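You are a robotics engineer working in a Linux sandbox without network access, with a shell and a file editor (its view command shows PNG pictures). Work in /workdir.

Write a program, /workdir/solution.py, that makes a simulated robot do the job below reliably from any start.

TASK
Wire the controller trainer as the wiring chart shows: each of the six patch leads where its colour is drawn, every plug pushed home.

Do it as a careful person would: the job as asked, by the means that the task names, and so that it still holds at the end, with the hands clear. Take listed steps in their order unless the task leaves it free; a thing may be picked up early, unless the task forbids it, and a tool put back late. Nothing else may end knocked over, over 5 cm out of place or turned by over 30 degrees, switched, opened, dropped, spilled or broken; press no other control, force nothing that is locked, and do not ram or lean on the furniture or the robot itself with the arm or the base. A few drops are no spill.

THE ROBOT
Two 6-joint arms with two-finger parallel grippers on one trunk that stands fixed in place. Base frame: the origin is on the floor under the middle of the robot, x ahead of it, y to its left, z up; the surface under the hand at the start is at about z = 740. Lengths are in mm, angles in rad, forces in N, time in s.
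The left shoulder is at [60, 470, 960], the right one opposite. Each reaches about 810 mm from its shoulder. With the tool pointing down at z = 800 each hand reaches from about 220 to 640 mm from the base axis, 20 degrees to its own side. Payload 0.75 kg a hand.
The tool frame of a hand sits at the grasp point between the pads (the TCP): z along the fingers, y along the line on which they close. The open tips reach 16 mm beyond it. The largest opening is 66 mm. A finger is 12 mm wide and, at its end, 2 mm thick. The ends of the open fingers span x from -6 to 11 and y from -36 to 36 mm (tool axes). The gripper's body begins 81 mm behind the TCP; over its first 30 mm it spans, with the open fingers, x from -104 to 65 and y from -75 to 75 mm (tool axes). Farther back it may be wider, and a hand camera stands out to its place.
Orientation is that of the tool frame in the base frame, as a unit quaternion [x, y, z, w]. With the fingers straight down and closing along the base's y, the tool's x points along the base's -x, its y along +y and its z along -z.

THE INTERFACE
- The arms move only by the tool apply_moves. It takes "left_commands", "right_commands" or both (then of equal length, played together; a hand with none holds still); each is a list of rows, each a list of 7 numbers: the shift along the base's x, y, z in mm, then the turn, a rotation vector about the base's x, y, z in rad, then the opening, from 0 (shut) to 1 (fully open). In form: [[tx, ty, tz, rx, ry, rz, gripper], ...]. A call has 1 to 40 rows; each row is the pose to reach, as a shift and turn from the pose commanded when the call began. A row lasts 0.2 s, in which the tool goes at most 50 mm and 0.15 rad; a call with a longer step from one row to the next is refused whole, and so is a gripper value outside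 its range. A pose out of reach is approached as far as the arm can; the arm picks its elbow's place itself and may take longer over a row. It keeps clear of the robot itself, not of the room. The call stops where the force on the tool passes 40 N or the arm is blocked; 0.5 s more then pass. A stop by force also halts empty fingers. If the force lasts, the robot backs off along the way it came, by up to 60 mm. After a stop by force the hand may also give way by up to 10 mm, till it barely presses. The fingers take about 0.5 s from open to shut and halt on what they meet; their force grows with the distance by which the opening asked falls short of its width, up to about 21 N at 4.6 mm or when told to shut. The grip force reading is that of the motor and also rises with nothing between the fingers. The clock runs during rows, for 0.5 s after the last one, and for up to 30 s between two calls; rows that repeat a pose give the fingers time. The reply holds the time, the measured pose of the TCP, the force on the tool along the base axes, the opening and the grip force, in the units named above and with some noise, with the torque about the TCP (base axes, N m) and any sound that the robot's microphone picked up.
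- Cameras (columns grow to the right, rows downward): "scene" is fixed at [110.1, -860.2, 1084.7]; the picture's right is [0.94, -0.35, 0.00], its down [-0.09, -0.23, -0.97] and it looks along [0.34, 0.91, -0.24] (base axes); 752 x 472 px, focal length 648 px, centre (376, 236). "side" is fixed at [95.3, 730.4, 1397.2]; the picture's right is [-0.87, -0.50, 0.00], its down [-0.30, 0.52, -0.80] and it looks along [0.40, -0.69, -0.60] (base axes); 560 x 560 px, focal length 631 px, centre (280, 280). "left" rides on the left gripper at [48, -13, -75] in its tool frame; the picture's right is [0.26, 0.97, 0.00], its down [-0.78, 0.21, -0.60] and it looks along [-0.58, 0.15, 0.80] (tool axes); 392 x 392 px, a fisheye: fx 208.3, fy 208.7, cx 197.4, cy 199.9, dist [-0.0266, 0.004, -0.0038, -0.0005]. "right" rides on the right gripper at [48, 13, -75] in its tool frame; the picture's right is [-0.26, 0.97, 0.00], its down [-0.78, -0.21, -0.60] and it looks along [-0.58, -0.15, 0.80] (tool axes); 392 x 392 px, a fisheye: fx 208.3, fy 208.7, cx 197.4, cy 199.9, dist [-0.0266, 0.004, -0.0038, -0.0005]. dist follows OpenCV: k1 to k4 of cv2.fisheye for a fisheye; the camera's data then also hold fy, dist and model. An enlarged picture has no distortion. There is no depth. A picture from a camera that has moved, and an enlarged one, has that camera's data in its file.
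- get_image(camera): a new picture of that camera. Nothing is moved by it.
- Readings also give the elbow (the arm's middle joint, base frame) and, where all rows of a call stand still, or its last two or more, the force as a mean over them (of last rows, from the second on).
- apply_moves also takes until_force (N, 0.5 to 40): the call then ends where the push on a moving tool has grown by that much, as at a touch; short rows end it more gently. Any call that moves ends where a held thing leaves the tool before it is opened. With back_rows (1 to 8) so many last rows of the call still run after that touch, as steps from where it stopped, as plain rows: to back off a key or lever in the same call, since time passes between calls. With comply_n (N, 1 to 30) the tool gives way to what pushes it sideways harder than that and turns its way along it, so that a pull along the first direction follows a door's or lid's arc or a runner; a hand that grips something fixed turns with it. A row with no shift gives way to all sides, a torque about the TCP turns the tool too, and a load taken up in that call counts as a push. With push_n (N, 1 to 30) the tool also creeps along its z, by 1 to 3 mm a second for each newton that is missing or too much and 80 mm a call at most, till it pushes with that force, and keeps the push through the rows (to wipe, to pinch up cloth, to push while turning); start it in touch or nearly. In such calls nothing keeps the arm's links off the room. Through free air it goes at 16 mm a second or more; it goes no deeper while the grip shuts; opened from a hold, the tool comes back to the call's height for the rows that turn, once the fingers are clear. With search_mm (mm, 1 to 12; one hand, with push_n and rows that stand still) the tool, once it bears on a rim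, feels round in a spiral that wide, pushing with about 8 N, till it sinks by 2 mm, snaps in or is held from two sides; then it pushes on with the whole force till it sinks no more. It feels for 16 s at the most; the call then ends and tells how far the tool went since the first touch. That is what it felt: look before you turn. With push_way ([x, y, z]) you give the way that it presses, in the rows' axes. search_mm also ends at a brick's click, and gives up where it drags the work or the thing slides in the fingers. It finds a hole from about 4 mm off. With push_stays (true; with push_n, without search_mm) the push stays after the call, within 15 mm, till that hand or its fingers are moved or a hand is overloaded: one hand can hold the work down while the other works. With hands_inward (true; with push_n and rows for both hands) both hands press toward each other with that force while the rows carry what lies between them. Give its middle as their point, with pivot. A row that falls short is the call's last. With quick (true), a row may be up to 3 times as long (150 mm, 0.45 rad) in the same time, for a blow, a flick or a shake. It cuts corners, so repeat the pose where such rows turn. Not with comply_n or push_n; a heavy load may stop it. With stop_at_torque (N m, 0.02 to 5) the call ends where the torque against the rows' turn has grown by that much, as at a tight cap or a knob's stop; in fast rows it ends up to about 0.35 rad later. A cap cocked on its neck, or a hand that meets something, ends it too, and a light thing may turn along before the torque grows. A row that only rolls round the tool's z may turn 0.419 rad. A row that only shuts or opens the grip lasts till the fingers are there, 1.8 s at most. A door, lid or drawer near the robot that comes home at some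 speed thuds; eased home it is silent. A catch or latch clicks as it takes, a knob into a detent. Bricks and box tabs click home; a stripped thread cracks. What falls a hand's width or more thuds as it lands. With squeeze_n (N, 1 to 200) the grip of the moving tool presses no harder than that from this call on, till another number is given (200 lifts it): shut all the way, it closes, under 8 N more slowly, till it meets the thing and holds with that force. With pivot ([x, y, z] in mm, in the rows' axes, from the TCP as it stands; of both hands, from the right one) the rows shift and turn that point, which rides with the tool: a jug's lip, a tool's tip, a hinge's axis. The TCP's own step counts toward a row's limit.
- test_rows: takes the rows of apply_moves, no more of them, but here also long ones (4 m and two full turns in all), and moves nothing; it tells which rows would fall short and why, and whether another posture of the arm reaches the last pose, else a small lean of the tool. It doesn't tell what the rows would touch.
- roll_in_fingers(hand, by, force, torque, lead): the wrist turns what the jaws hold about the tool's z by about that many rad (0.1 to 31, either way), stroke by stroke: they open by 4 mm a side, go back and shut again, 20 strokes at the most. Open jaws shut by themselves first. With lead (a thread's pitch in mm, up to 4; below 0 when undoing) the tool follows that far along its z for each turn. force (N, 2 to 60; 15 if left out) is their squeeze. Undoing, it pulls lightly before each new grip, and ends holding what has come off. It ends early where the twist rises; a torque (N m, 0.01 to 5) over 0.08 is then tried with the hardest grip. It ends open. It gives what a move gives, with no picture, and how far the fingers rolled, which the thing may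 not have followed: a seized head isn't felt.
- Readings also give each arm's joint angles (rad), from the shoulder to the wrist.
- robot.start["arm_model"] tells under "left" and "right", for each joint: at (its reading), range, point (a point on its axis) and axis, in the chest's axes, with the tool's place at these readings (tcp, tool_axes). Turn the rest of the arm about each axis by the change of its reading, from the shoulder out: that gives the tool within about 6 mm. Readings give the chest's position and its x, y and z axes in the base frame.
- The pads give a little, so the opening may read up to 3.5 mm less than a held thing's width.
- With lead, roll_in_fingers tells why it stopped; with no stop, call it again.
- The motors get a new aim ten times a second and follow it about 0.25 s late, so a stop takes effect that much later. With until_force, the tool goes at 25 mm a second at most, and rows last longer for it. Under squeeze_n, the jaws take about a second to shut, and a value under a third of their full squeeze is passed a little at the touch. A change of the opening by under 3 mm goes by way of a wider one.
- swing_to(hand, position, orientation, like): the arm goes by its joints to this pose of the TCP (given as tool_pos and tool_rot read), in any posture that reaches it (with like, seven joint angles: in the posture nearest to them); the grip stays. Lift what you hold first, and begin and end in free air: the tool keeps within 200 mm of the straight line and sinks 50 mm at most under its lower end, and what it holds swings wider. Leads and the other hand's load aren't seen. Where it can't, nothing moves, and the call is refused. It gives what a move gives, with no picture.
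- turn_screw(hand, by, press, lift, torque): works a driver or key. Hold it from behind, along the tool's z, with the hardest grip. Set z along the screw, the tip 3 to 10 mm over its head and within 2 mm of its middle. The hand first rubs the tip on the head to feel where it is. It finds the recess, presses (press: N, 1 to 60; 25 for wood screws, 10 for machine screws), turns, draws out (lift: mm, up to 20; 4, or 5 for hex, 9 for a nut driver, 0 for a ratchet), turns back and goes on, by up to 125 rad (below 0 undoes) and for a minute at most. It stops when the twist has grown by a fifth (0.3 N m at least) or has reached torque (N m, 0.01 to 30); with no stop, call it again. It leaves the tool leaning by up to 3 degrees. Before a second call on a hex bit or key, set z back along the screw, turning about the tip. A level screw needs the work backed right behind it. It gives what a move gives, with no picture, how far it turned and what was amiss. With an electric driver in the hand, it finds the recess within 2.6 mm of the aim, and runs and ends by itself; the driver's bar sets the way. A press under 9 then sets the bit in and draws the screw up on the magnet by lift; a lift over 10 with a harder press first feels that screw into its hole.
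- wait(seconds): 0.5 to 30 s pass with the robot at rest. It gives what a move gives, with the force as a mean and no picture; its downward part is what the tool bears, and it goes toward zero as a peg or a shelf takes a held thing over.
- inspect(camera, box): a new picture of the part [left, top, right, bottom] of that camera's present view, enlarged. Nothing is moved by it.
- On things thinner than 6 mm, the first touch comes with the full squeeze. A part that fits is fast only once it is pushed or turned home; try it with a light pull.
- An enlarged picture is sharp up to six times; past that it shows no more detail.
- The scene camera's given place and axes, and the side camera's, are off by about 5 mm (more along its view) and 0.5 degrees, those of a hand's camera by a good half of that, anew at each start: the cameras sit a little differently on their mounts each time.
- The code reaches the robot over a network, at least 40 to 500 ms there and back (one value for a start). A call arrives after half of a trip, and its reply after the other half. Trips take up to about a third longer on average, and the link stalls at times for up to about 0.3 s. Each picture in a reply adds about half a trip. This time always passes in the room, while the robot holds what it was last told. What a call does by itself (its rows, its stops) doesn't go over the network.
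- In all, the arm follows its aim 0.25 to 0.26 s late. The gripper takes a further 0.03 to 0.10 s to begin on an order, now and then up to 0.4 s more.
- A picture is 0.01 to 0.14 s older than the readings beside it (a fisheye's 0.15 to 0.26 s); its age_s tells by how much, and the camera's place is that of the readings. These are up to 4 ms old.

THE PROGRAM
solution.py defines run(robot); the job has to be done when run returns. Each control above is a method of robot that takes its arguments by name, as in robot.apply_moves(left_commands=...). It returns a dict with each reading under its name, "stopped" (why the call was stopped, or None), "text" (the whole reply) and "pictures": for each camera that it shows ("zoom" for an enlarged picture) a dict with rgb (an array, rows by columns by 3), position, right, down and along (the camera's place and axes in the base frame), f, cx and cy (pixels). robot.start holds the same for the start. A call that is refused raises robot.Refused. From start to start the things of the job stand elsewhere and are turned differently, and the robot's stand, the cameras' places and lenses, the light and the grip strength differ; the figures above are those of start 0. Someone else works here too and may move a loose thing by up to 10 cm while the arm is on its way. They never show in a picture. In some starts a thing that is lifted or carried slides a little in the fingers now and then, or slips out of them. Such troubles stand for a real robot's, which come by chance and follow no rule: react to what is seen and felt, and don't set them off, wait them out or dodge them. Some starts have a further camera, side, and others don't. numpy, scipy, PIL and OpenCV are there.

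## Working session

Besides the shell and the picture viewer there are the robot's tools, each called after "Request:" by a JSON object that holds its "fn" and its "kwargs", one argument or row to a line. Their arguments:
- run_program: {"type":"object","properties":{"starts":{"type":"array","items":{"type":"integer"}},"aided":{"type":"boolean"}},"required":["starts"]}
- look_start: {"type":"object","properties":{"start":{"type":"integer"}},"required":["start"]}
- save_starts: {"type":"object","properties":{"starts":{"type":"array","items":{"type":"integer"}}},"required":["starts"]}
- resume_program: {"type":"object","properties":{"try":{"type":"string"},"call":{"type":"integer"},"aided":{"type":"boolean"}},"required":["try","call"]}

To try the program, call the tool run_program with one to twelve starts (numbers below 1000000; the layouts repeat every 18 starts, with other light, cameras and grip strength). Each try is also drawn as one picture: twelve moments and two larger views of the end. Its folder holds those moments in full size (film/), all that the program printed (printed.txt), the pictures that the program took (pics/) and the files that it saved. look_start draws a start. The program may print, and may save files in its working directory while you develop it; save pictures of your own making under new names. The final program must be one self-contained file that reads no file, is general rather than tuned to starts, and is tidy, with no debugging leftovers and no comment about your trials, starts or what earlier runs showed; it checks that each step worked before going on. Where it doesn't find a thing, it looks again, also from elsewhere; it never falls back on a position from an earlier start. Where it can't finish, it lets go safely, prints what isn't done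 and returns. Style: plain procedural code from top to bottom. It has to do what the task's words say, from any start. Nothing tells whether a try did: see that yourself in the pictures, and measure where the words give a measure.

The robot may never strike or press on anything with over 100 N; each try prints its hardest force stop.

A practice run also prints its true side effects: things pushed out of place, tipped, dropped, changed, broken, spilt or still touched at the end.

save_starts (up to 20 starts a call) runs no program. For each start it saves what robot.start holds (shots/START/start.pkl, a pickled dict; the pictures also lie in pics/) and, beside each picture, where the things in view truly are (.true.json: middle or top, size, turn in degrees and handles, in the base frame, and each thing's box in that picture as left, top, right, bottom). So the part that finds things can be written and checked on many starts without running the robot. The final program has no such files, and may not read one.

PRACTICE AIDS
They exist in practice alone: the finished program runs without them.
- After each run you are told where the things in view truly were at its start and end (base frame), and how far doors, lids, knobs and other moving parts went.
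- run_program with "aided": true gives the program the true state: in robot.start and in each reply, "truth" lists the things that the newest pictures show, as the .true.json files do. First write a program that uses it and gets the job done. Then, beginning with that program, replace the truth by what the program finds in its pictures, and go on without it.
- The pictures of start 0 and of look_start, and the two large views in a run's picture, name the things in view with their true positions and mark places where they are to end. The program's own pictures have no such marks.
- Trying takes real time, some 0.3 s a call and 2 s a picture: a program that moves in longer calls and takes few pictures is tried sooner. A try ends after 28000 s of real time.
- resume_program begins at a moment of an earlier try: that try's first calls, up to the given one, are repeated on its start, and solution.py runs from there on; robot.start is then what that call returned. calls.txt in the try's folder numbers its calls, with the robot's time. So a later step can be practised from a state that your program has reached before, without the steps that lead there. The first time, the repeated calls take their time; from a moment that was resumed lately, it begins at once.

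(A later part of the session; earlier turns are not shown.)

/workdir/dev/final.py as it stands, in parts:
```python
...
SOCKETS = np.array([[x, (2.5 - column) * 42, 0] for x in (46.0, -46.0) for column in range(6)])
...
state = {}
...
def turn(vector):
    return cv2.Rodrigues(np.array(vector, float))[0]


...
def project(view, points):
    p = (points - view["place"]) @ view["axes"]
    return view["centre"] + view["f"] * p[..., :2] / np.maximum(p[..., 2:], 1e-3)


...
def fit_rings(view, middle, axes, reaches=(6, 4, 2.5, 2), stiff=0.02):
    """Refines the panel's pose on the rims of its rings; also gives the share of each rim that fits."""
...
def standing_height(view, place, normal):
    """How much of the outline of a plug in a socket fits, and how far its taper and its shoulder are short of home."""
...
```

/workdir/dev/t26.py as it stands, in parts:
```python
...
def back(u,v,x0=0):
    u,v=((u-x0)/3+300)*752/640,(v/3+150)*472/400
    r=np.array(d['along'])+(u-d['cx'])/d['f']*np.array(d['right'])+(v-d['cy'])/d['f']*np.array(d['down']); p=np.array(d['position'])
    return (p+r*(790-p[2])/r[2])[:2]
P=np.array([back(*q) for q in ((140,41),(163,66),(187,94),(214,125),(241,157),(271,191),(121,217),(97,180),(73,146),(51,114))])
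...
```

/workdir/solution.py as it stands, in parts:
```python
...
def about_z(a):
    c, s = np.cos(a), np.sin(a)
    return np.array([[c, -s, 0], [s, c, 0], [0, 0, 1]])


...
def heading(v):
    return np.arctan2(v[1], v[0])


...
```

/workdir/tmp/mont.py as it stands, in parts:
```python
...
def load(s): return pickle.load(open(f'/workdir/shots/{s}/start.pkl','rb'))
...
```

View /workdir/tmp/b.png

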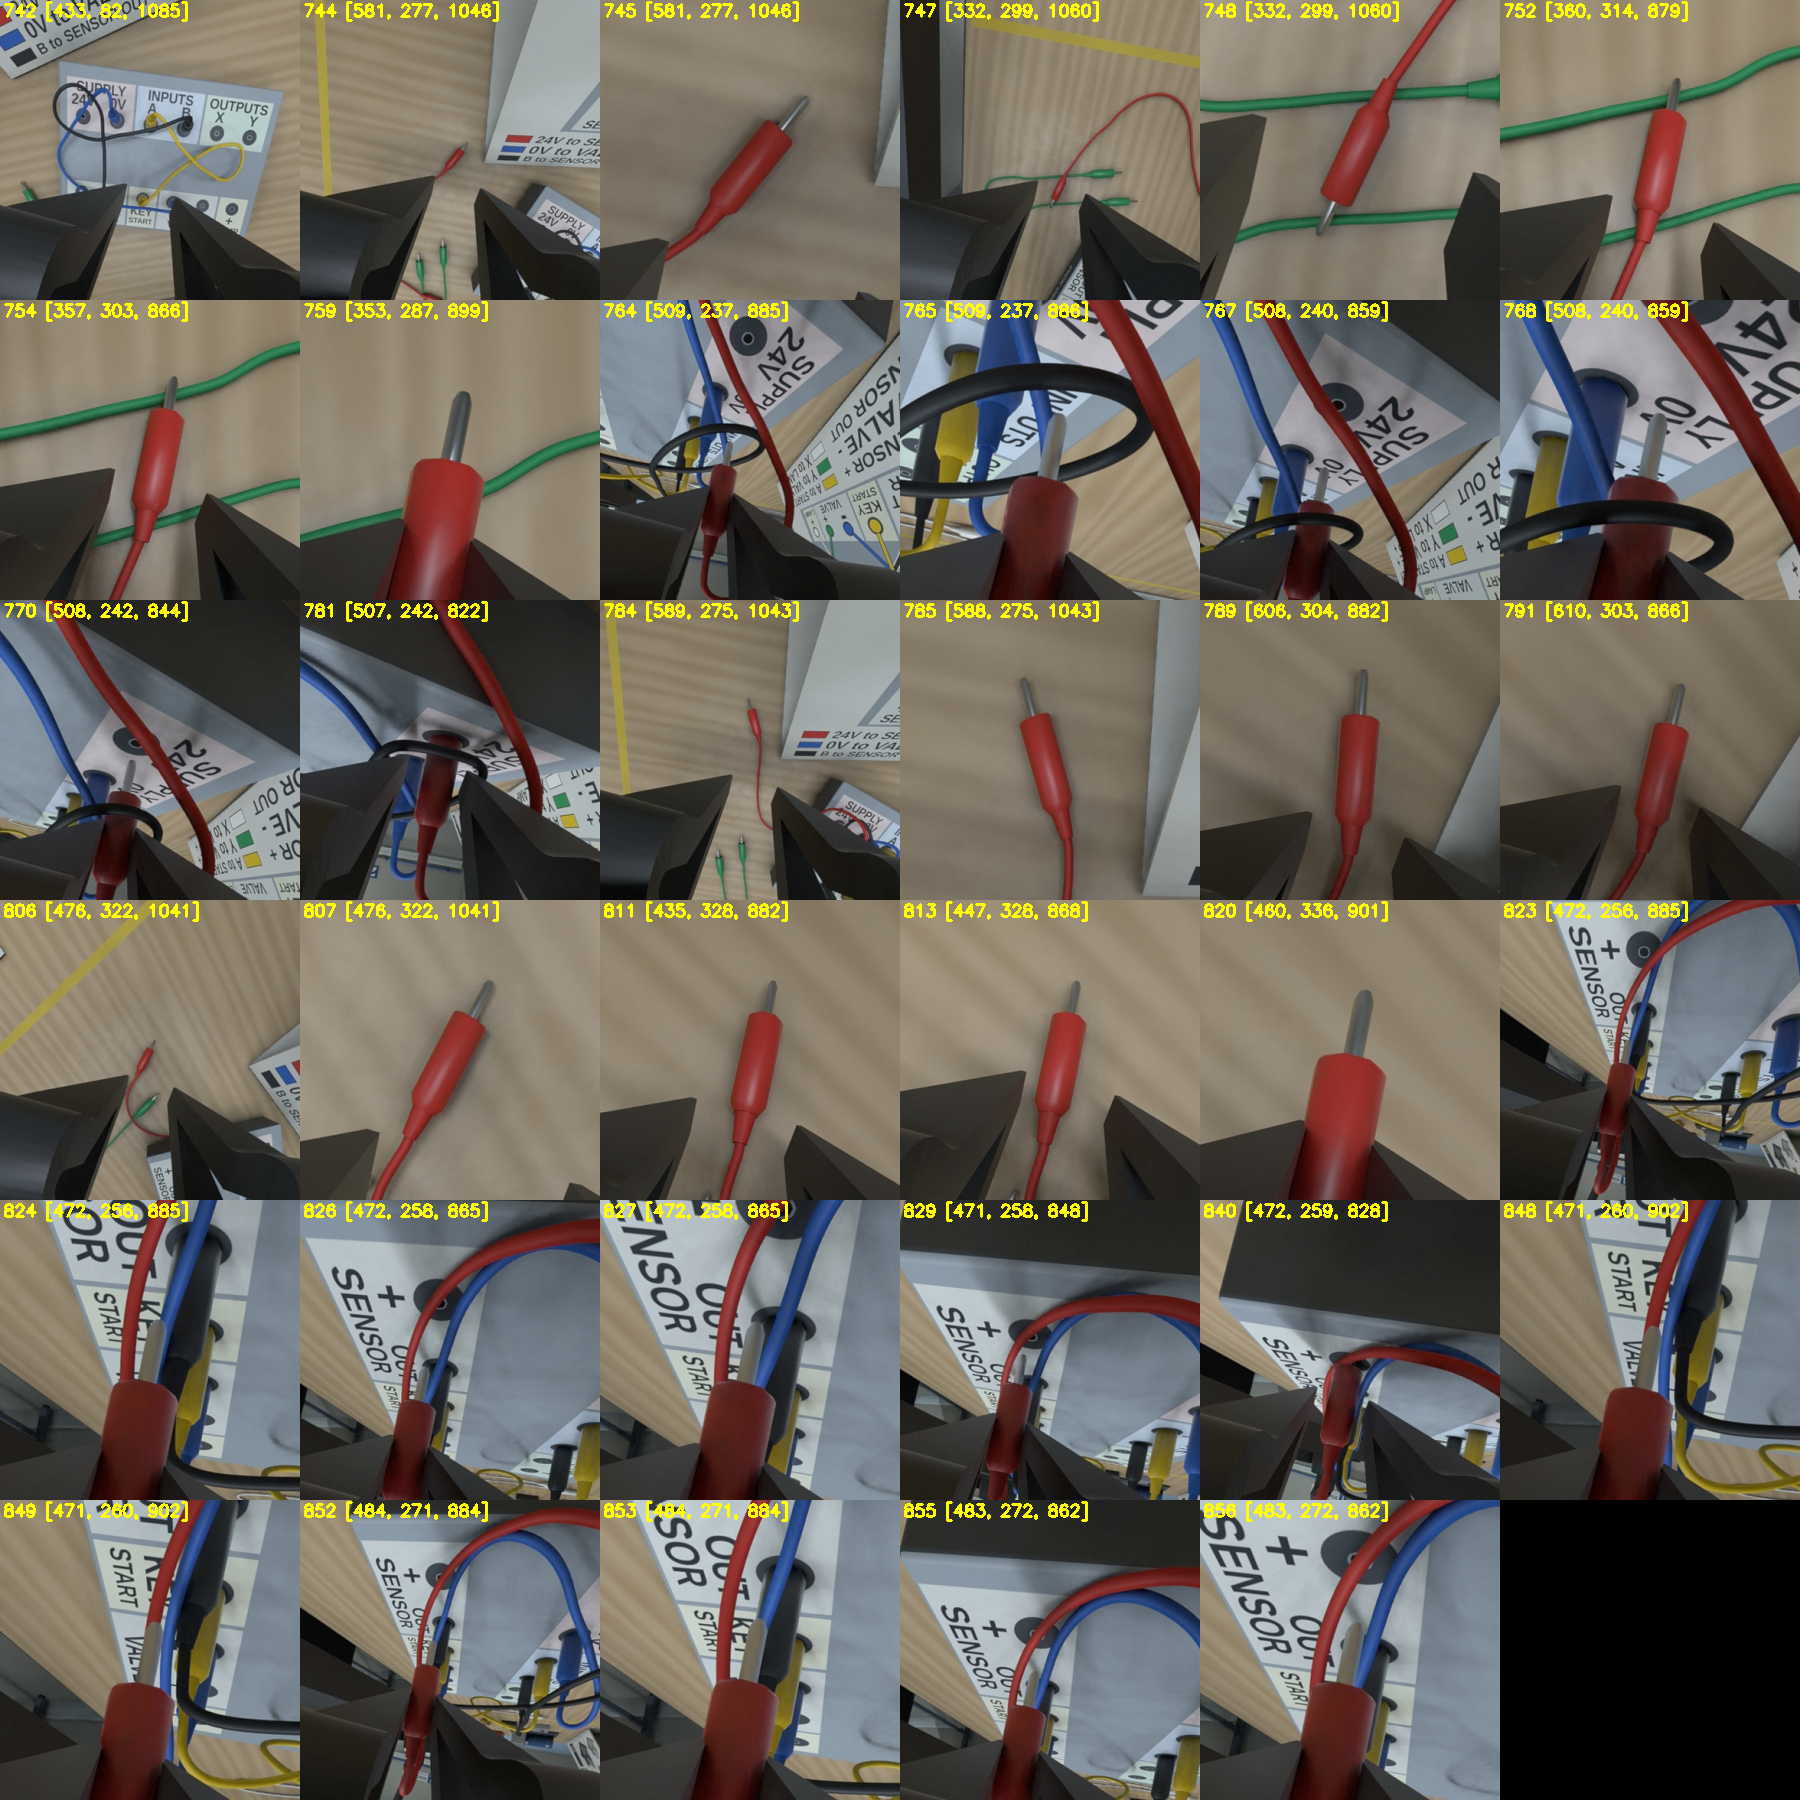

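```bash
cd /workdir/runs; sed -n 150,262p 031_start126/log.txt | grep -v "confirm\|held\|socket\|aim" | cut -c1-190; echo; sed -n 255,300p 031_start124/log.txt | grep -v "held\|socket\|aim" | cut -c1-190; sed -n 163,178p 031_start126/log.txt | grep confirm | cut -c1-150
```

```text
[375 796s] move right [90.  0.  0.  0.] [315.8 -80.3 745.6] 100.0 [[351.0, -188.0, 845.0]]
[383 818s] down [-0.8 -0.3 -0.3] [-0.1  0.1  0. ] [-0.9, -0.5, 0.4] grasp [90.  0.  0.  0.] 0 pinch 0 NOTE 2.0 NOTE 1.9
[384 820s] grip 11.0 [-35.3   0.    9.9] -90.0
[393 839s] laid 10.6 [315.7 -80.4 748. ] NOTE 3.9 NOTE 1.6 NOTE 1.9 NOTE 2.1 NOTE 0.9 NOTE 4.3 NOTE 1.1
[395 844s] ===== red 0 6
[399 852s #81] tracked [-0.1  0.1 -0.2] [-0.1  0.1 -0.1] 7.3 0.79
[405 860s] tow left
[405 860s] move left [115. 180.   0.  10.] [564.1 283.7 745.6] -100.0 [[333.0, 2.0, 845.0], [316.0, 191.0, 845.0], [428.0, 535.0, 960.0]]
[414 887s] down [-2.  -0.6  1.1] [ 0.  -0.4  0.1] [-2.4, 2.5, 1.2] grasp [115. 180.   0.  10.] 0 pinch 0 NOTE 1.4 NOTE 3.7
[415 888s] grip 11.0 [35.   0.  -3.1] 115.0
[423 904s] SNAG [3.5, -14.1, -3.4] [331.5 232.5 863.4] 14 39  NOTE 3.0 NOTE 3.1 NOTE 4.7 NOTE 0.9 NOTE 1.9 NOTE 1.0 NOTE 14.9
[427 911s] laid 11.0 [315.2 157.6 762.7]
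[429 915s] ===== red 1 6
[433 924s #86] tracked [-5.5 12.7  0.9] [-0.1 -0.2 -5.8] 7.2 0.78
[452 970s] tow left
[452 970s] move left [ 65. 180.  -9.   0.] [665.  260.3 745.6] 0.0 [[422.0, 548.0, 960.0]]
[461 992s] down [ 1.2 -0.6  0.8] [-0.2  0.2  0.1] [-1.7, 1.9, 1.9] grasp [ 65. 180.   0. -19.] 0 pinch 0 NOTE 1.2 NOTE 3.1
[462 994s] grip 10.6 [31.2 -0.  25. ] 65.0
[466 1002s] SNAG [1.5, -11.6, -5.9] [341.3 243.3 873.4] 6 33  NOTE 1.0 NOTE 1.7 NOTE 13.1
[470 1009s] laid 11.0 [327.2 191.6 760.3]
[472 1013s] ===== red 2 6
[476 1019s #91] tracked [-1.2  1.6  0.8] [-0.1  0.2 -0.9] 7.7 0.81
[491 1056s] tow left
[491 1056s] move left [ 65. 180.   0.   0.] [666.8 233.6 745.6] 0.0 [[421.0, 549.0, 960.0]]
[499 1075s] down [ 0.8 -0.2  0.8] [0.1 0.1 0.1] [-1.5, 2.4, 3.7] grasp [ 65. 180.   0.   0.] 0 pinch 0 NOTE 1.1 NOTE 2.9
[500 1077s] grip 8.0 [32.6 -0.  22. ] 65.0
[500 1077s] lost 8.0
[502 1080s] ===== red 3 6
[504 1086s #96] tracked [0.3 0.4 0.5] [ 0. -0. -0.] 7.8 0.81
[511 1101s] tow left
[511 1101s] move left [50.  0.  0.  0.] [667.3 233.8 745.6] 0.0 [[421.0, 549.0, 960.0]]
[520 1124s] down [0.7 0.8 1. ] [-0.2 -0.   0. ] [-1.5, 0.9, 4.0] grasp [50.  0.  0.  0.] 0 pinch 0 NOTE 0.6 NOTE 3.2
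[521 1125s] grip 8.7 [-26.5  -0.   32.2] -50.0
[521 1125s] lost 8.7
[523 1129s] ===== red 4 6
[525 1134s #101] tracked [-0.1  0.2  0.7] [ 0.  -0.2  0. ] 7.7 0.78
[532 1150s] trouble 2 [np.True_, np.False_]
[532 1150s] tow left
[532 1150s] move left [ 65. 180.   0.   0.] [667.  234.1 745.6] 0.0 [[421.0, 550.0, 960.0]]
[541 1174s] down [ 1.1 -0.   0.8] [ 0.1  0.  -0.1] [-1.0, 2.0, 4.4] grasp [ 65. 180.   0.   0.] 0 pinch 0 NOTE 1.9 NOTE 3.0
[542 1175s] grip 10.6 [31.4 -0.  25.1] 65.0
[546 1184s] SNAG [1.6, -12.3, -5.9] [340.8 252.3 872.3] 6 34  NOTE 1.6 NOTE 3.6 NOTE 13.7
[550 1191s] laid 11.0 [327.8 208.7 761.6]
[552 1195s] ===== red 5 6
[554 1201s #106] tracked [-1.5  2.6  0.3] [-0.   0.1 -1.3] 7.7 0.81
[574 1245s] trouble 2 [np.True_, np.False_]
[574 1245s] tow left
[574 1245s] move left [ 90. 180.   0.   0.] [592.9 286.1 745.6] 0.0 [[335.0, 229.0, 845.0], [420.0, 552.0, 960.0]]
[582 1261s] down [-0.7  0.2  0.8] [-0.   0.   0.2] [-2.2, 3.6, 1.1] grasp [ 90. 180.   0.   0.] 0 pinch 0 NOTE 1.4 NOTE 2.9
[583 1263s] grip 10.6 [35.7 -0.   9.7] 90.0
[603 1302s] laid 10.6 [592.7 284.8 749.4] NOTE 1.0 NOTE 4.1 NOTE 3.8 NOTE 1.4 NOTE 1.3 NOTE 4.2 NOTE 0.7 NOTE 2.6 NOTE 1.9 NOTE 2.1 NOTE 1.2 NOTE 1.2 NOTE 1.5 NOTE 1.7 NOTE 1.2 NOTE 3.0 NOTE
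[605 1305s] ===== red 6 6
[607 1311s #112] tracked [0.1 0.  0.5] [0.  0.1 0.1] 7.7 0.83
[613 1319s] plan red 0 {'left': 0.2, 'right': inf} 1.3 -16 left [ 51. 180.   0. -19.]
[624 1346s] down [1.4 0.5 0.9] [0.1 0.4 0.1] [-1.3, 0.0, 0.3] grasp [ 51. 180.   0. -19.] 0 pinch 0 NOTE 1.9 NOTE 2.5 NOTE 2.4 NOTE 3.3
[625 1347s] grip 11.0 [26.4  0.  32.3] 51.0
[627 1350s] bearing left 0 0.2 -92.0 [0. 0. 0.]
[645 1383s] peck SNAP [ -0.5  -0.6 -13.1] 10.6 drift [0. 0. 0.] stray [0. 0. 0.] NOTE [0.4, -0.0, -2.1] NOTE (7, [-0.6, 0.2, -4.6]) NOTE (0, [-0.4, 0.1, -3.9]) NOTE (13, [-0.3, 0.7, -6.6]) N
[649 1387s #123] standing 0 red 0.0 0.83 0.75 true None NOTE (15, [-0.3, -0.2, -1.0]) NOTE (0, [-0.3, -0.3, -1.2])
[650 1390s] ===== red 7 7
[653 1394s] plan red 6 {'left': 0.2, 'right': 3.9} 5.7 0 left [ 56. 180.   0.  19.]
[653 1394s] move left [115.   0. -17.   0.] [325.9 159.5 745.6] -100.0 []
[661 1416s] down [-1.8  0.9  0.7] [ 0.   0.5 -0.4] [0.4, -0.6, 0.0] grasp [115.   0. -17.   0.] 0 pinch 0 NOTE 0.4 NOTE 3.3
[662 1417s] grip 11.4 [-34.8   0.   -1.9] -116.0
[673 1441s] laid 11.4 [325.1 158.2 746.5] NOTE 2.7 NOTE 1.0 NOTE 1.5 NOTE 0.4 NOTE 1.8 NOTE 1.5 NOTE 1.9 NOTE 0.8 NOTE 1.8
[675 1444s] ===== red 8 7
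[678 1448s] plan red 6 {'left': 0.2, 'right': 3.9} 2.7 0 left [ 51. 180.   9.  19.]

[594 1158s] grip 11.0 [-28.8  -0.   27.2] -65.0
[605 1179s] laid 11.0 [ 274.7 -129.8  748. ] NOTE 3.6 NOTE 1.3 NOTE 2.9 NOTE 1.6 NOTE 3.1 NOTE 1.0 NOTE 1.3 NOTE 1.4 NOTE 1.1
[607 1183s] ===== red 0 6
[612 1189s #122] confirm red 0.93 [ 265.5 -136.3  747.7] 135.0 pitch 6.0 slid -1.0
[615 1194s #123] confirm red 0.89 [ 522.5 -187.3  746.8] 27.0 pitch 3.0 slid -2.1
[615 1194s] tow left
[615 1194s] move left [115. 180.   9. -19.] [518.  265.3 746.1] -100.0 [[261.0, 32.0, 845.0], [263.0, 222.0, 845.0], [410.0, 551.0, 960.0]]
[621 1215s #124] confirm red 0.75 [ 264.7 -136.   746.3] 135.0 pitch 1.0 slid 0.2
[623 1217s #125] confirm red 0.74 [ 264.5 -136.   746.3] 135.0 pitch 1.0 slid -0.1
[625 1221s] down [-1.4 -0.5  0.9] [-0.2 -0.6 -0. ] [0.7, -2.2, 0.1] grasp [115. 180.   9. -19.] 0 pinch 0 NOTE 1.2 NOTE 3.3
[626 1222s] grip 11.1 [35.4  0.  -0.2] 116.0
[637 1242s] SNAG [1.7, -14.5, -2.4] [284.4 259.3 865.9] 18 43  NOTE 1.8 NOTE 6.9 NOTE 1.6 NOTE 2.1 NOTE 2.4 NOTE 1.5 NOTE 1.0 NOTE 3.3 NOTE 1.3 NOTE 14.8
[641 1250s] laid 11.1 [254.6 189.7 759.5]
[643 1253s] ===== red 1 6
[647 1260s #126] tracked [-3.4  9.1  1.1] [ 0.6 -0.3 -3.7] 7.7 0.78
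[650 1269s #127] confirm red 0.93 [255.2 199.1 746.2] 137.0 pitch 1.0 slid 0.4
[676 1337s #128] confirm red 0.84 [ 336.6 -106.8  760.7] -56.0 pitch 42.0 slid -0.6
[676 1337s] tow left
[676 1337s] move left [90.  0.  0. 10.] [525.9 216.8 746.1] -80.0 [[272.0, 240.0, 845.0], [410.0, 560.0, 960.0]]
[682 1357s #129] confirm red 0.88 [255.4 199.6 746.4] 138.0 pitch -1.0 slid 0.7
[684 1359s #130] confirm red 0.89 [255.3 199.4 746.4] 137.0 pitch -1.0 slid 0.4
[686 1364s] down [-1.6 -0.1  0.5] [-0.2  0.4  0.2] [-0.2, 1.0, -0.1] grasp [90.  0.  0. 10.] 0 pinch 0 NOTE 0.9 NOTE 2.9
[687 1365s] grip 11.0 [-36.4   0.    9.7] -90.0
[706 1402s] laid 11.0 [526.3 214.7 750.3] NOTE 2.0 NOTE 0.8 NOTE 1.1 NOTE 0.8 NOTE 0.5 NOTE 2.1 NOTE 2.4 NOTE 1.3 NOTE 1.2 NOTE 1.1 NOTE 3.2 NOTE 1.6 NOTE 2.0 NOTE 3.3 NOTE 0.9 NOTE 1.6 NOTE
[708 1406s] ===== red 2 6
[712 1413s #131] tracked [0.  0.1 0.6] [0.2 0.4 0. ] 6.2 0.81
[715 1417s #132] confirm red 0.9 [526.3 218.1 746.2] -144.0 pitch 1.0 slid 0.2
[716 1417s #133] confirm red 0.88 [382.4 335.9 746.9] -152.0 pitch -3.0 slid 0.9
[716 1417s] plan red 0 {'left': 0.2, 'right': 8.0} 2.5 -105 left [ 56. 180.  17.   0.]
[720 1431s #134] confirm red 0.86 [384.  332.  746.7] -148.0 pitch -3.0 slid 0.7
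[722 1433s #135] confirm red 0.91 [384.4 332.8 747.9] -149.0 pitch -8.0 slid 0.8
[724 1437s] down [0.7 0.1 0.3] [-0.1  0.2 -0.2] [-1.0, 0.8, 3.8] grasp [ 56. 180.  17.   0.] 0 pinch 0 NOTE 1.1 NOTE 2.4
[725 1439s] grip 11.7 [28.4  0.  32.1] 56.0
[727 1441s] bearing left 0 0.4 -110.0 [0. 0. 0.]
[745 1468s] peck SNAP [  1.4  -0.5 -15.2] 11.6 drift [0. 0. 0.] stray [0. 0. 0.] NOTE [0.8, -0.8, -2.5] NOTE (7, [-0.1, 0.0, -2.8]) NOTE (0, [0.1, -0.2, -2.9]) NOTE (13, [-0.2, -0.2, -5.2]) 
[749 1472s #142] standing 0 red -0.25 0.72 0.75 true None NOTE (15, [0.2, 0.1, -0.3]) NOTE (0, [0.1, 0.0, -0.1])
[750 1474s] ===== red 3 7
[412 882s #85] confirm red 0.74 [317.1 -81.5 745.7] 95.0 pitch 0.0 slid 0.5
[436 932s #87] confirm red 0.93 [321.  183.4 746.3] 92.0 pitch 2.0 slid 0.5
[452 970s #88] confirm red 0.65 [ 391.5 -135.2  752. ] -81.0 pitch 23.0 slid 3.3
[456 984s #89] confirm red 0.89 [321.9 183.3 745.8] 91.0 pitch 1.0 slid -0.7
[458 986s #90] confirm red 0.93 [321.5 183.1 745.9] 91.0 pitch 1.0 slid -0.7
```

```bash
cd /workdir/dev; grep -n "def plan_path" -A34 p1.py; grep -n "def follow" -A24 p1.py; grep -n "def send" -A24 p1.py; sed -n '/^def restore/,$p' rec.py; cat resume.txt; cat wrapper.py
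```

```text
265:def plan_path(hand, goal, height, via=()):
266-    """Joint angles that lead up to a clear height, across by way of some points, and down to the goal."""
267-    start, gap = joints(hand), state["gap"][hand]
268-    needed = min(25, clearance(hand, start, gap) - 2, clearance(hand, goal, gap) - 2)
269-    brush = max(among_arches(hand, start, gap), among_arches(hand, goal, gap)) + 5
270-    level = max(height, min(forward(hand, q)[0][2] for q in (start, goal)))
271-    best = np.inf, None
272-    for rise, bow in DETOURS:
273-        up, down = (climb(hand, q, level + rise) for q in (start, goal))
274-        first, last = forward(hand, up[-1])[0], forward(hand, down[-1])[0]
275-        points = np.array([first, *(np.add(via, [bow / 3, 0, rise]) if len(via) else [(first + last) / 2 + [bow, 0, 0]]), last])
276-        done = np.cumsum(np.r_[0, length(np.diff(points, axis=0)) + 1])[:, None]
277-        stations = np.c_[points, up[-1][3:] + (down[-1] - up[-1])[3:] * done / done[-1]]
278-        route = [point for a, b in zip(stations, stations[1:])
279-                 for point in np.linspace(a, b, int(max(length((b - a)[:3]) / 30, length((b - a)[3:]) / 0.16)) + 2)[1:]]
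280-        across = [with_wrist(hand, point[:3], point[3:]) for point in route[:-1]]
281-        path = up[1:] + across + down[::-1]
282-        fault = max(5 * max(0, needed - clearance(hand, q, gap)) + max(0, among_arches(hand, q, gap) - brush) for q in path)
283-        if gap:
284-            depths = [under_domes(hand, q, gap) for q in (up[-1], down[-1], *across)]
285-            fault += max(0, max(depths) - max(depths[:2]) - 10)
286-        best = min(best, (fault + abs(rise) / 20, path), key=lambda option: option[0])
287-        if not fault:
288-            break
289-    if best[0] > 10: state['note'].append(f'joint path {best[0]:.0f}' + str([(forward(hand, q)[0].round().astype(int).tolist(), round(clearance(hand, q, gap)), round(clearance(hand, q, gap, 0) - free_space(arm_points(hand, q, gap)[1]).min() + 40), round(among_arches(hand, q, gap))) for q in [max(best[1], key=lambda q: 5 * max(0, needed - clearance(hand, q, gap)) + max(0, among_arches(hand, q, gap) - brush))]]).replace(' ', ''))#DBG
290-    return np.array(best[1])
291-
292-
293-# ---------------------------------------------------------------- moving
294-
295-def send(hand, aims, base=None, **options):
296-    """Plays tool poses, counted from the last aim or else from the pose that is read; tells whether all of them ran."""
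297-    base = base or read_pose(hand)
298-    for first in range(0, len(aims), 40):
299-        part = aims[first:first + 40]
311:def follow(hand, path, **options):
312-    """Runs through joint angles. Each joint is led by its friction, and let off at the end."""
313-    path = np.vstack([joints(hand), path]) - state["offsets"][hand][:6]
314-    led = path[1:] + state["friction"][hand] * np.clip(np.diff(path, axis=0) / 0.0005, -1, 1)
315-    corners = [path[0], *led, led[-1], led[-1], led[-1], path[-1]]
316-    aims = []
317-    for a, b in zip(corners, corners[1:]):
318-        for steps in itertools.count(1):
319-            poses = [forward(hand, q) for q in np.linspace(a, b, steps + 1)]
320-            if all(length(p[0] - n[0]) < 45 and length(turn_of(p[1] @ n[1].T)) < 0.145 for p, n in zip(poses, poses[1:])):
321-                break
322-        aims += poses[1:]
323-    state["heard"] = ""
324-    send(hand, aims, **options)
325-    if "pop" in state["heard"]:
326-        state["loosened"] |= set(state["seated"])
327-
328-
329-def feel_friction(hand):
330-    """Rocks the shoulder in free air. After each reversal it falls short by twice the friction not yet allowed for."""
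331-    lost = []
332-    for way in (-1, 1, -1, 1, -1, 1):
333-        goal = joints(hand) + [0, 0.03 * way, 0, 0, 0, 0]
334-        follow(hand, [goal])
335-        lost.append(way * (goal - joints(hand))[1])
295:def send(hand, aims, base=None, **options):
296-    """Plays tool poses, counted from the last aim or else from the pose that is read; tells whether all of them ran."""
297-    base = base or read_pose(hand)
298-    for first in range(0, len(aims), 40):
299-        part = aims[first:first + 40]
300-        rows = [np.r_[place - base[0], turn_of(axes @ base[1].T), state["gap"][hand] / OPENING].tolist()
301-                for place, axes in part]
302-        state["reading"] = state["robot"].apply_moves(**{hand + "_commands": rows}, **options)
303-        state["heard"] += state["reading"].get("heard", "")
304-        if state["reading"]["stopped"]:
305-            state["stirred"] |= not options
306-            return False
307-        base = part[-1]
308-    return True
309-
310-
311-def follow(hand, path, **options):
312-    """Runs through joint angles. Each joint is led by its friction, and let off at the end."""
313-    path = np.vstack([joints(hand), path]) - state["offsets"][hand][:6]
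314-    led = path[1:] + state["friction"][hand] * np.clip(np.diff(path, axis=0) / 0.0005, -1, 1)
315-    corners = [path[0], *led, led[-1], led[-1], led[-1], path[-1]]
316-    aims = []
317-    for a, b in zip(corners, corners[1:]):
318-        for steps in itertools.count(1):
319-            poses = [forward(hand, q) for q in np.linspace(a, b, steps + 1)]
def restore(robot):
    """when resumed: load the state saved at the same robot time in an earlier run of this start"""
    import p3,glob
    t=robot.start.get('time_s',99)
    if t<1: return False
    start=os.getcwd().split('_start')[1]; want=open('/workdir/dev/resume.txt').read().split()
    f=[f'/workdir/runs/{w.split(":")[0]}/state_{w.split(":")[1]}.pkl' for w in want if w.split(':')[0].endswith('_start'+start)][0]
    p3.state.update(pickle.load(open(f,'rb'))); robot.n=int(f.split('state_')[1][:-4]); robot.t=t
    import json
    cams={c:json.load(open(g)) for c in ('left','right','scene','side') for g in glob.glob(os.path.dirname(f)+f'/pics/000_{c}.json')}
    if 'left' not in p3.state['lens']: p3.state['lens']={h:([cams[h]['cx'],cams[h]['cy']],cams[h]['f'],392) for h in ('left','right')}
    if 'cams' in p3.state: robot.cams=p3.state['cams']
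    else: robot.cams={c:dict(v,size=(472,752) if c=='scene' else (560,560)) for c,v in cams.items() if c in('scene','side')}; p3.state['cams']=robot.cams
    p3.state['reading']=robot.wait(seconds=0.5)
    return True
026_start91:576 023_start52:405 024_start54:602
import sys, pickle, os, time, glob, traceback; sys.path.insert(0,'/workdir/dev')
import p6
from rec import Rec, restore
def run(robot):
    robot=Rec(robot)
    try: p6.run(robot); robot.shot('end')
    except Exception: p6.log(traceback.format_exc()); print(traceback.format_exc()[-300:])
    finally: print(len(p6.state['seated']),round(robot.t),round(time.process_time())); robot.save()
```

```bash
cd /workdir/dev; cat >> t26.py <<'E'
me,te=np.array([427.,62]),np.radians(-20.4); R=lambda t:F.about_z(t)[:2,:2]
corner=np.array([101.,-134]); off=me+R(te)@corner-back(970,206,720); print('camera offset',off.round(1))
c0=back(377,207)+off; c1=back(64,257)+off; t0=F.heading(np.r_[c0-c1,0]); m0=c0-R(th)@corner
print('start by corners',m0.round(),np.degrees(t0).round(1),'by sockets',(m+off).round())
for a in (m0,m+off): print('centre shift',np.linalg.norm(me+R(te)@[6.5,0]-a-R(th)@[6.5,0]).round(1))
E
python t26.py | tail -5
cmp /workdir/solution.py /workdir/runs/032_start142/solution.py && echo same; cd /workdir; grep -n "open(\|log(\|DBG\|truth\|pickle\|import os\|sleep" solution.py; grep -n "print(" solution.py; grep -n "#" solution.py | cut -c1-170; cat runs/032_start*/printed.txt | sort | uniq -c; cd dev; python - <<'E'
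import json,glob,cv2,numpy as np,re
fs=sorted(glob.glob('/workdir/runs/032_start140/pics/*.json'),key=lambda f:int(re.search(r'/(\d+)_',f[-16:]).group(1)))
t=[]
for f in fs:
    d=json.load(open(f)); n=int(re.search(r'/(\d+)_',f[-16:]).group(1)); P=np.array([488.5,-153,800])-d['position']; z=P@d['along']
    if n>795 and 0<z<170:
        u,v=d['cx']+d['f']*(P@d['right'])/z,d['cy']+d['f']*(P@d['down'])/z
        if 20<u<372 and 20<v<372:
            im=cv2.imread(f[:-4]+'png'); im=np.clip(255*(im/255.)**0.7,0,255).astype(np.uint8); cv2.putText(im,str(n),(3,16),0,.6,(0,255,255),2); t.append(im)
t=t[-8:]
while len(t)%4: t.append(t[0]*0)
cv2.imwrite('/workdir/tmp/b.png',np.vstack([np.hstack(t[i:i+4]) for i in range(0,len(t),4)]))
E
```

```text
136 start [432.  14.] 0.9 end Y seen [423. -50.]
camera offset [14.3  2.5]
start by corners [439.  12.] -1.0 by sockets [446.  17.]
centre shift 49.5
centre shift 47.1
same
493:    grey = np.log(image.mean(-1) + 8)
668:    log = np.log(rgb + np.float32(10))
1901:    print("Not done: " + "; ".join(undone) if undone else "All six leads are plugged in as the chart shows.")
20:FRICTION = np.array([0.002, 0.019, 0.005, 0.002, 0.002, 0.002])  # usual lag of each joint behind its aim
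21:STIFFNESS = np.array([250, 215, 480, 63, 250, 10])  # N m for each rad that a joint is held off its aim
24:          (-22, 22, 21, -75))  # sections: least x, greatest x, thickness, z
25:TIPS = 20  # so many of the hand's points lie on the ends of the fingers
29:FIELD = 430  # how far to each side the table is free for work
31:# Sockets in the panel's frame: the far row from left to right, then the near row.
33:# The columns are wired from the middle outward, the left ones first: loops on the right overhang the way to the left.
36:CHART_MIDDLE, CHART_HALF = np.array([-14, 0, -10]), np.array([158, 218, 14])  # the sheet, from its drawing
38:PLUG = np.array([(0, 0.7), (2, 1.6), (13.99, 1.6), (14, 5.2), (15, 6.05), (44, 6.05), (47, 3.8), (57, 2.6)])  # radius by length
39:PIN = 14  # how deep a plug's tip is in the panel when it is home
40:WOOD = (0.14, -0.24, 2.4)  # tints of the table
41:# The leads against the wood: red less green, blue less green, least and greatest lightness.
44:PAD, GRIP_AT = np.array([0.4, 0, 11]), 35  # where the pads grip: in the tool frame, and from the plug's tip
45:READY_ANGLE = np.radians(51)  # between the fingers and the pin
48:HOME_FORCES = 13, 17, 21, 25  # with which a plug is pushed home, one after the other
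49:SWEEP = 18  # how far beside its socket a plug is set down, to shove a cable out of its way
50:PINCH_LIMIT = 7  # how often a plug that sits on a cable is pulled out again
51:SLACK = 235  # how far from its seated plug a lead's other end can lie undisturbed
52:TRAIL = 290  # how far a loose plug trails behind the carried end of its lead
53:FAR_OUT = 565  # how far ahead a plug must lie for the other end of its lead to stay on the table
54:LANE = -145  # where a lead is drawn past the trainer's front, in the panel's frame
56:           (-80, 60), (180, 0))  # of a path: upward, and away from the robot
57:SNAG = 10  # the pull that shows a lead to be caught; a harder one drags the trainer
58:STEP = 1.5  # mm for each pixel of a top view
64:# ---------------------------------------------------------------- geometry
111:# ---------------------------------------------------------------- the arms
164:    bent_back = q[4] * np.sin(min(np.pi - abs(q[3]), np.pi / 2))  # distance from where the forearm's roll ends
190:# ---------------------------------------------------------------- keeping clear
288:# ---------------------------------------------------------------- moving
387:# ---------------------------------------------------------------- pictures
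489:# ---------------------------------------------------------------- the trainer
645:    state["edge"] = max(state["panel"][0][0] - 200, 185)  # the table reaches at least this far toward the robot
664:# ---------------------------------------------------------------- seeing plugs
843:# ---------------------------------------------------------------- the chart
895:# ---------------------------------------------------------------- finding loose plugs
1052:# ---------------------------------------------------------------- planning grasps
1055:    angle: float  # from the fingers to the pin
1056:    flip: float  # the turn about the fingers
1057:    roll: float = 0  # about the plug
1058:    skew: float = 0  # by which the closing fingers swing the plug
1059:    shift: float = 0  # by which they push it sideways
1301:# ---------------------------------------------------------------- handling plugs
1375:        if holding(hand) and width(hand) < 12.3:  # a wider grip has caught a cable too
1656:# ---------------------------------------------------------------- the job
     12 All six leads are plugged in as the chart shows.
```

View /workdir/tmp/b.png

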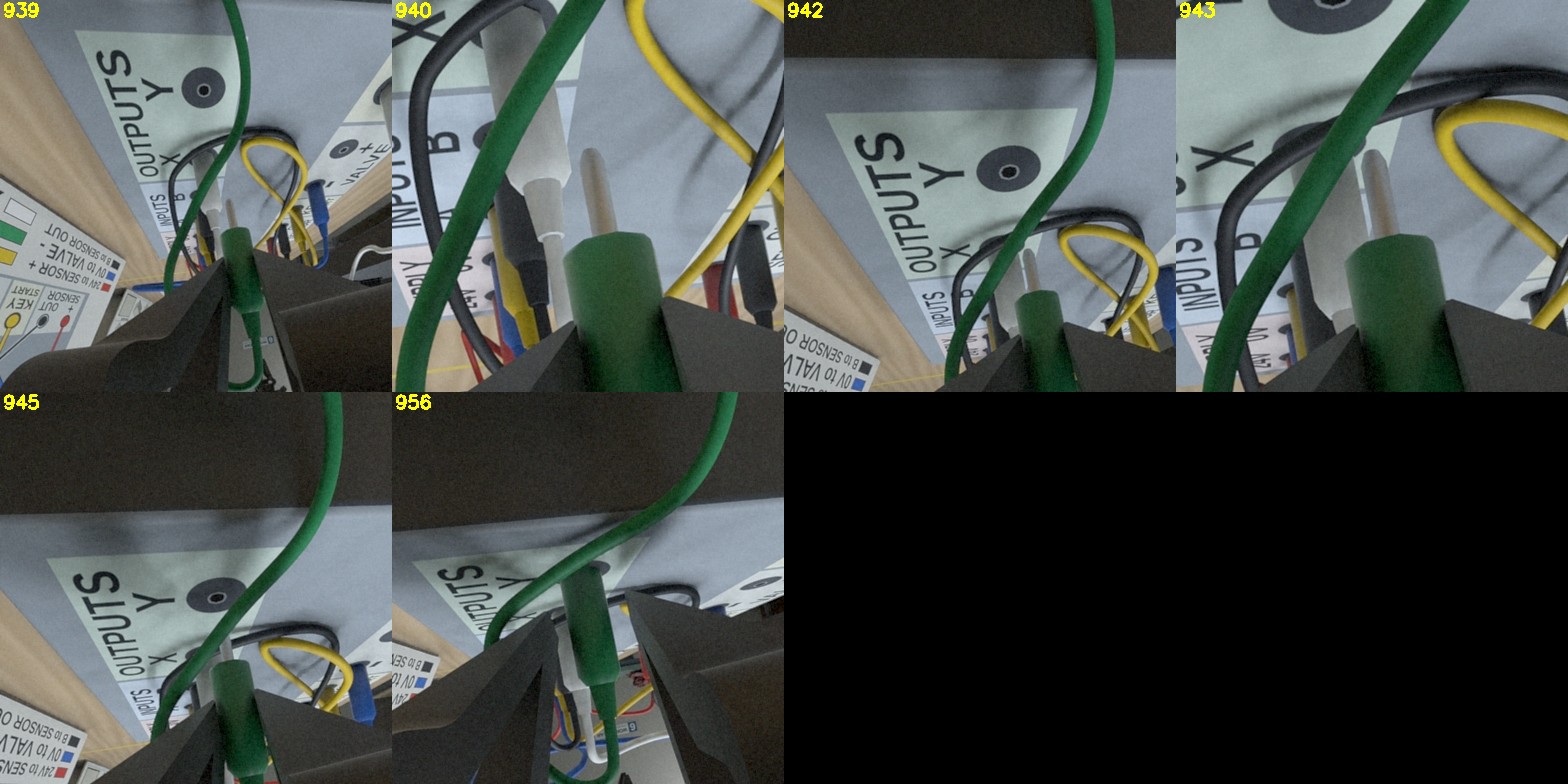

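```bash
cd /workdir/dev; cat > t28.py <<'E'
import json,cv2,numpy as np
import final as F
F.state.update(offsets={h:np.zeros(9) for h in F.SIDE})
F.in_sight=lambda view,*a: np.ones(view['rgb'].shape[:2],np.float32)
def load(n):
    d=json.load(open(f'/workdir/runs/032_start140/pics/{n}_zoom.json'))
    return dict(hand='right',gap=11,place=np.array(d['position']),axes=np.array([d['right'],d['down'],d['along']]).T,f=d['f'],centre=np.array([d['cx'],d['cy']]),rgb=cv2.imread(f'/workdir/runs/032_start140/pics/{n}_zoom.png')[...,::-1].copy())
def pix(v,P): return F.project(v,P)
from scipy.optimize import least_squares
a,b=load(939),load(940)
m0,A0=np.array([442.,-90,790]),F.about_z(np.radians(.7))
x=least_squares(lambda x:np.r_[(pix(a,m0+x[:3]+F.SOCKETS[[5,10]]@(F.turn(x[3:]/100)@A0).T)-[[203,89],[344,149]]).ravel(),x*0.3],np.zeros(6)).x
m,A,sh=F.fit_rings(a,m0+x[:3],F.turn(x[3:]/100)@A0,reaches=(3,2,1.5),stiff=0.05); print(sh.round(2))
for v in (a,b): print([ (s,F.standing_height(v,m+A@F.SOCKETS[s],A[:,2])) for s in (4,3)])
v=load(795); x=least_squares(lambda x:np.r_[(pix(v,m0+x[:3]+F.SOCKETS[[5]]@A0.T)-[[755-600+46,354-300+30]]).ravel(),x*0.3],np.zeros(3)).x
m,A,sh=F.fit_rings(v,m0+x,A0,reaches=(3,2,1.5),stiff=0.05); print(sh.round(2),F.standing_height(v,m+A@F.SOCKETS[4],A[:,2]))
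E
python t28.py
```

```text
[0.16 0.28 0.03 0.16 0.09 0.69 0.   0.09 0.22 0.47 0.66 0.16]
[(4, (np.float64(0.6093883357041252), np.float64(3.75))), (3, (np.float64(0.3873399715504978), np.float64(3.5)))]
[(4, (np.float64(0.6376449598572702), np.float64(2.75))), (3, (np.float64(0.3792318634423898), np.float64(2.5)))]
[0.03 0.09 0.09 0.03 0.16 1.   0.   0.03 0.12 0.   0.   0.  ] (np.float64(0.7229018492176387), np.float64(0.5))
```

```bash
cd /workdir && cmp solution.py dev/bak32/final.py && echo "identical to last-run version" && python3 -m py_compile solution.py && echo compiles && wc -l solution.py && grep -nE "open\(|pickle|np\.load|imread|imwrite|np\.save|truth" solution.py | head; ls -d runs/* 2>/dev/null | tail -3; ls | head -40
```

```text
identical to last-run version
compiles
1901 solution.py
runs/032_start140
runs/032_start141
runs/032_start142
__pycache__
dev
keep
pics
runs
shots
solution.py
start0
tmp
```

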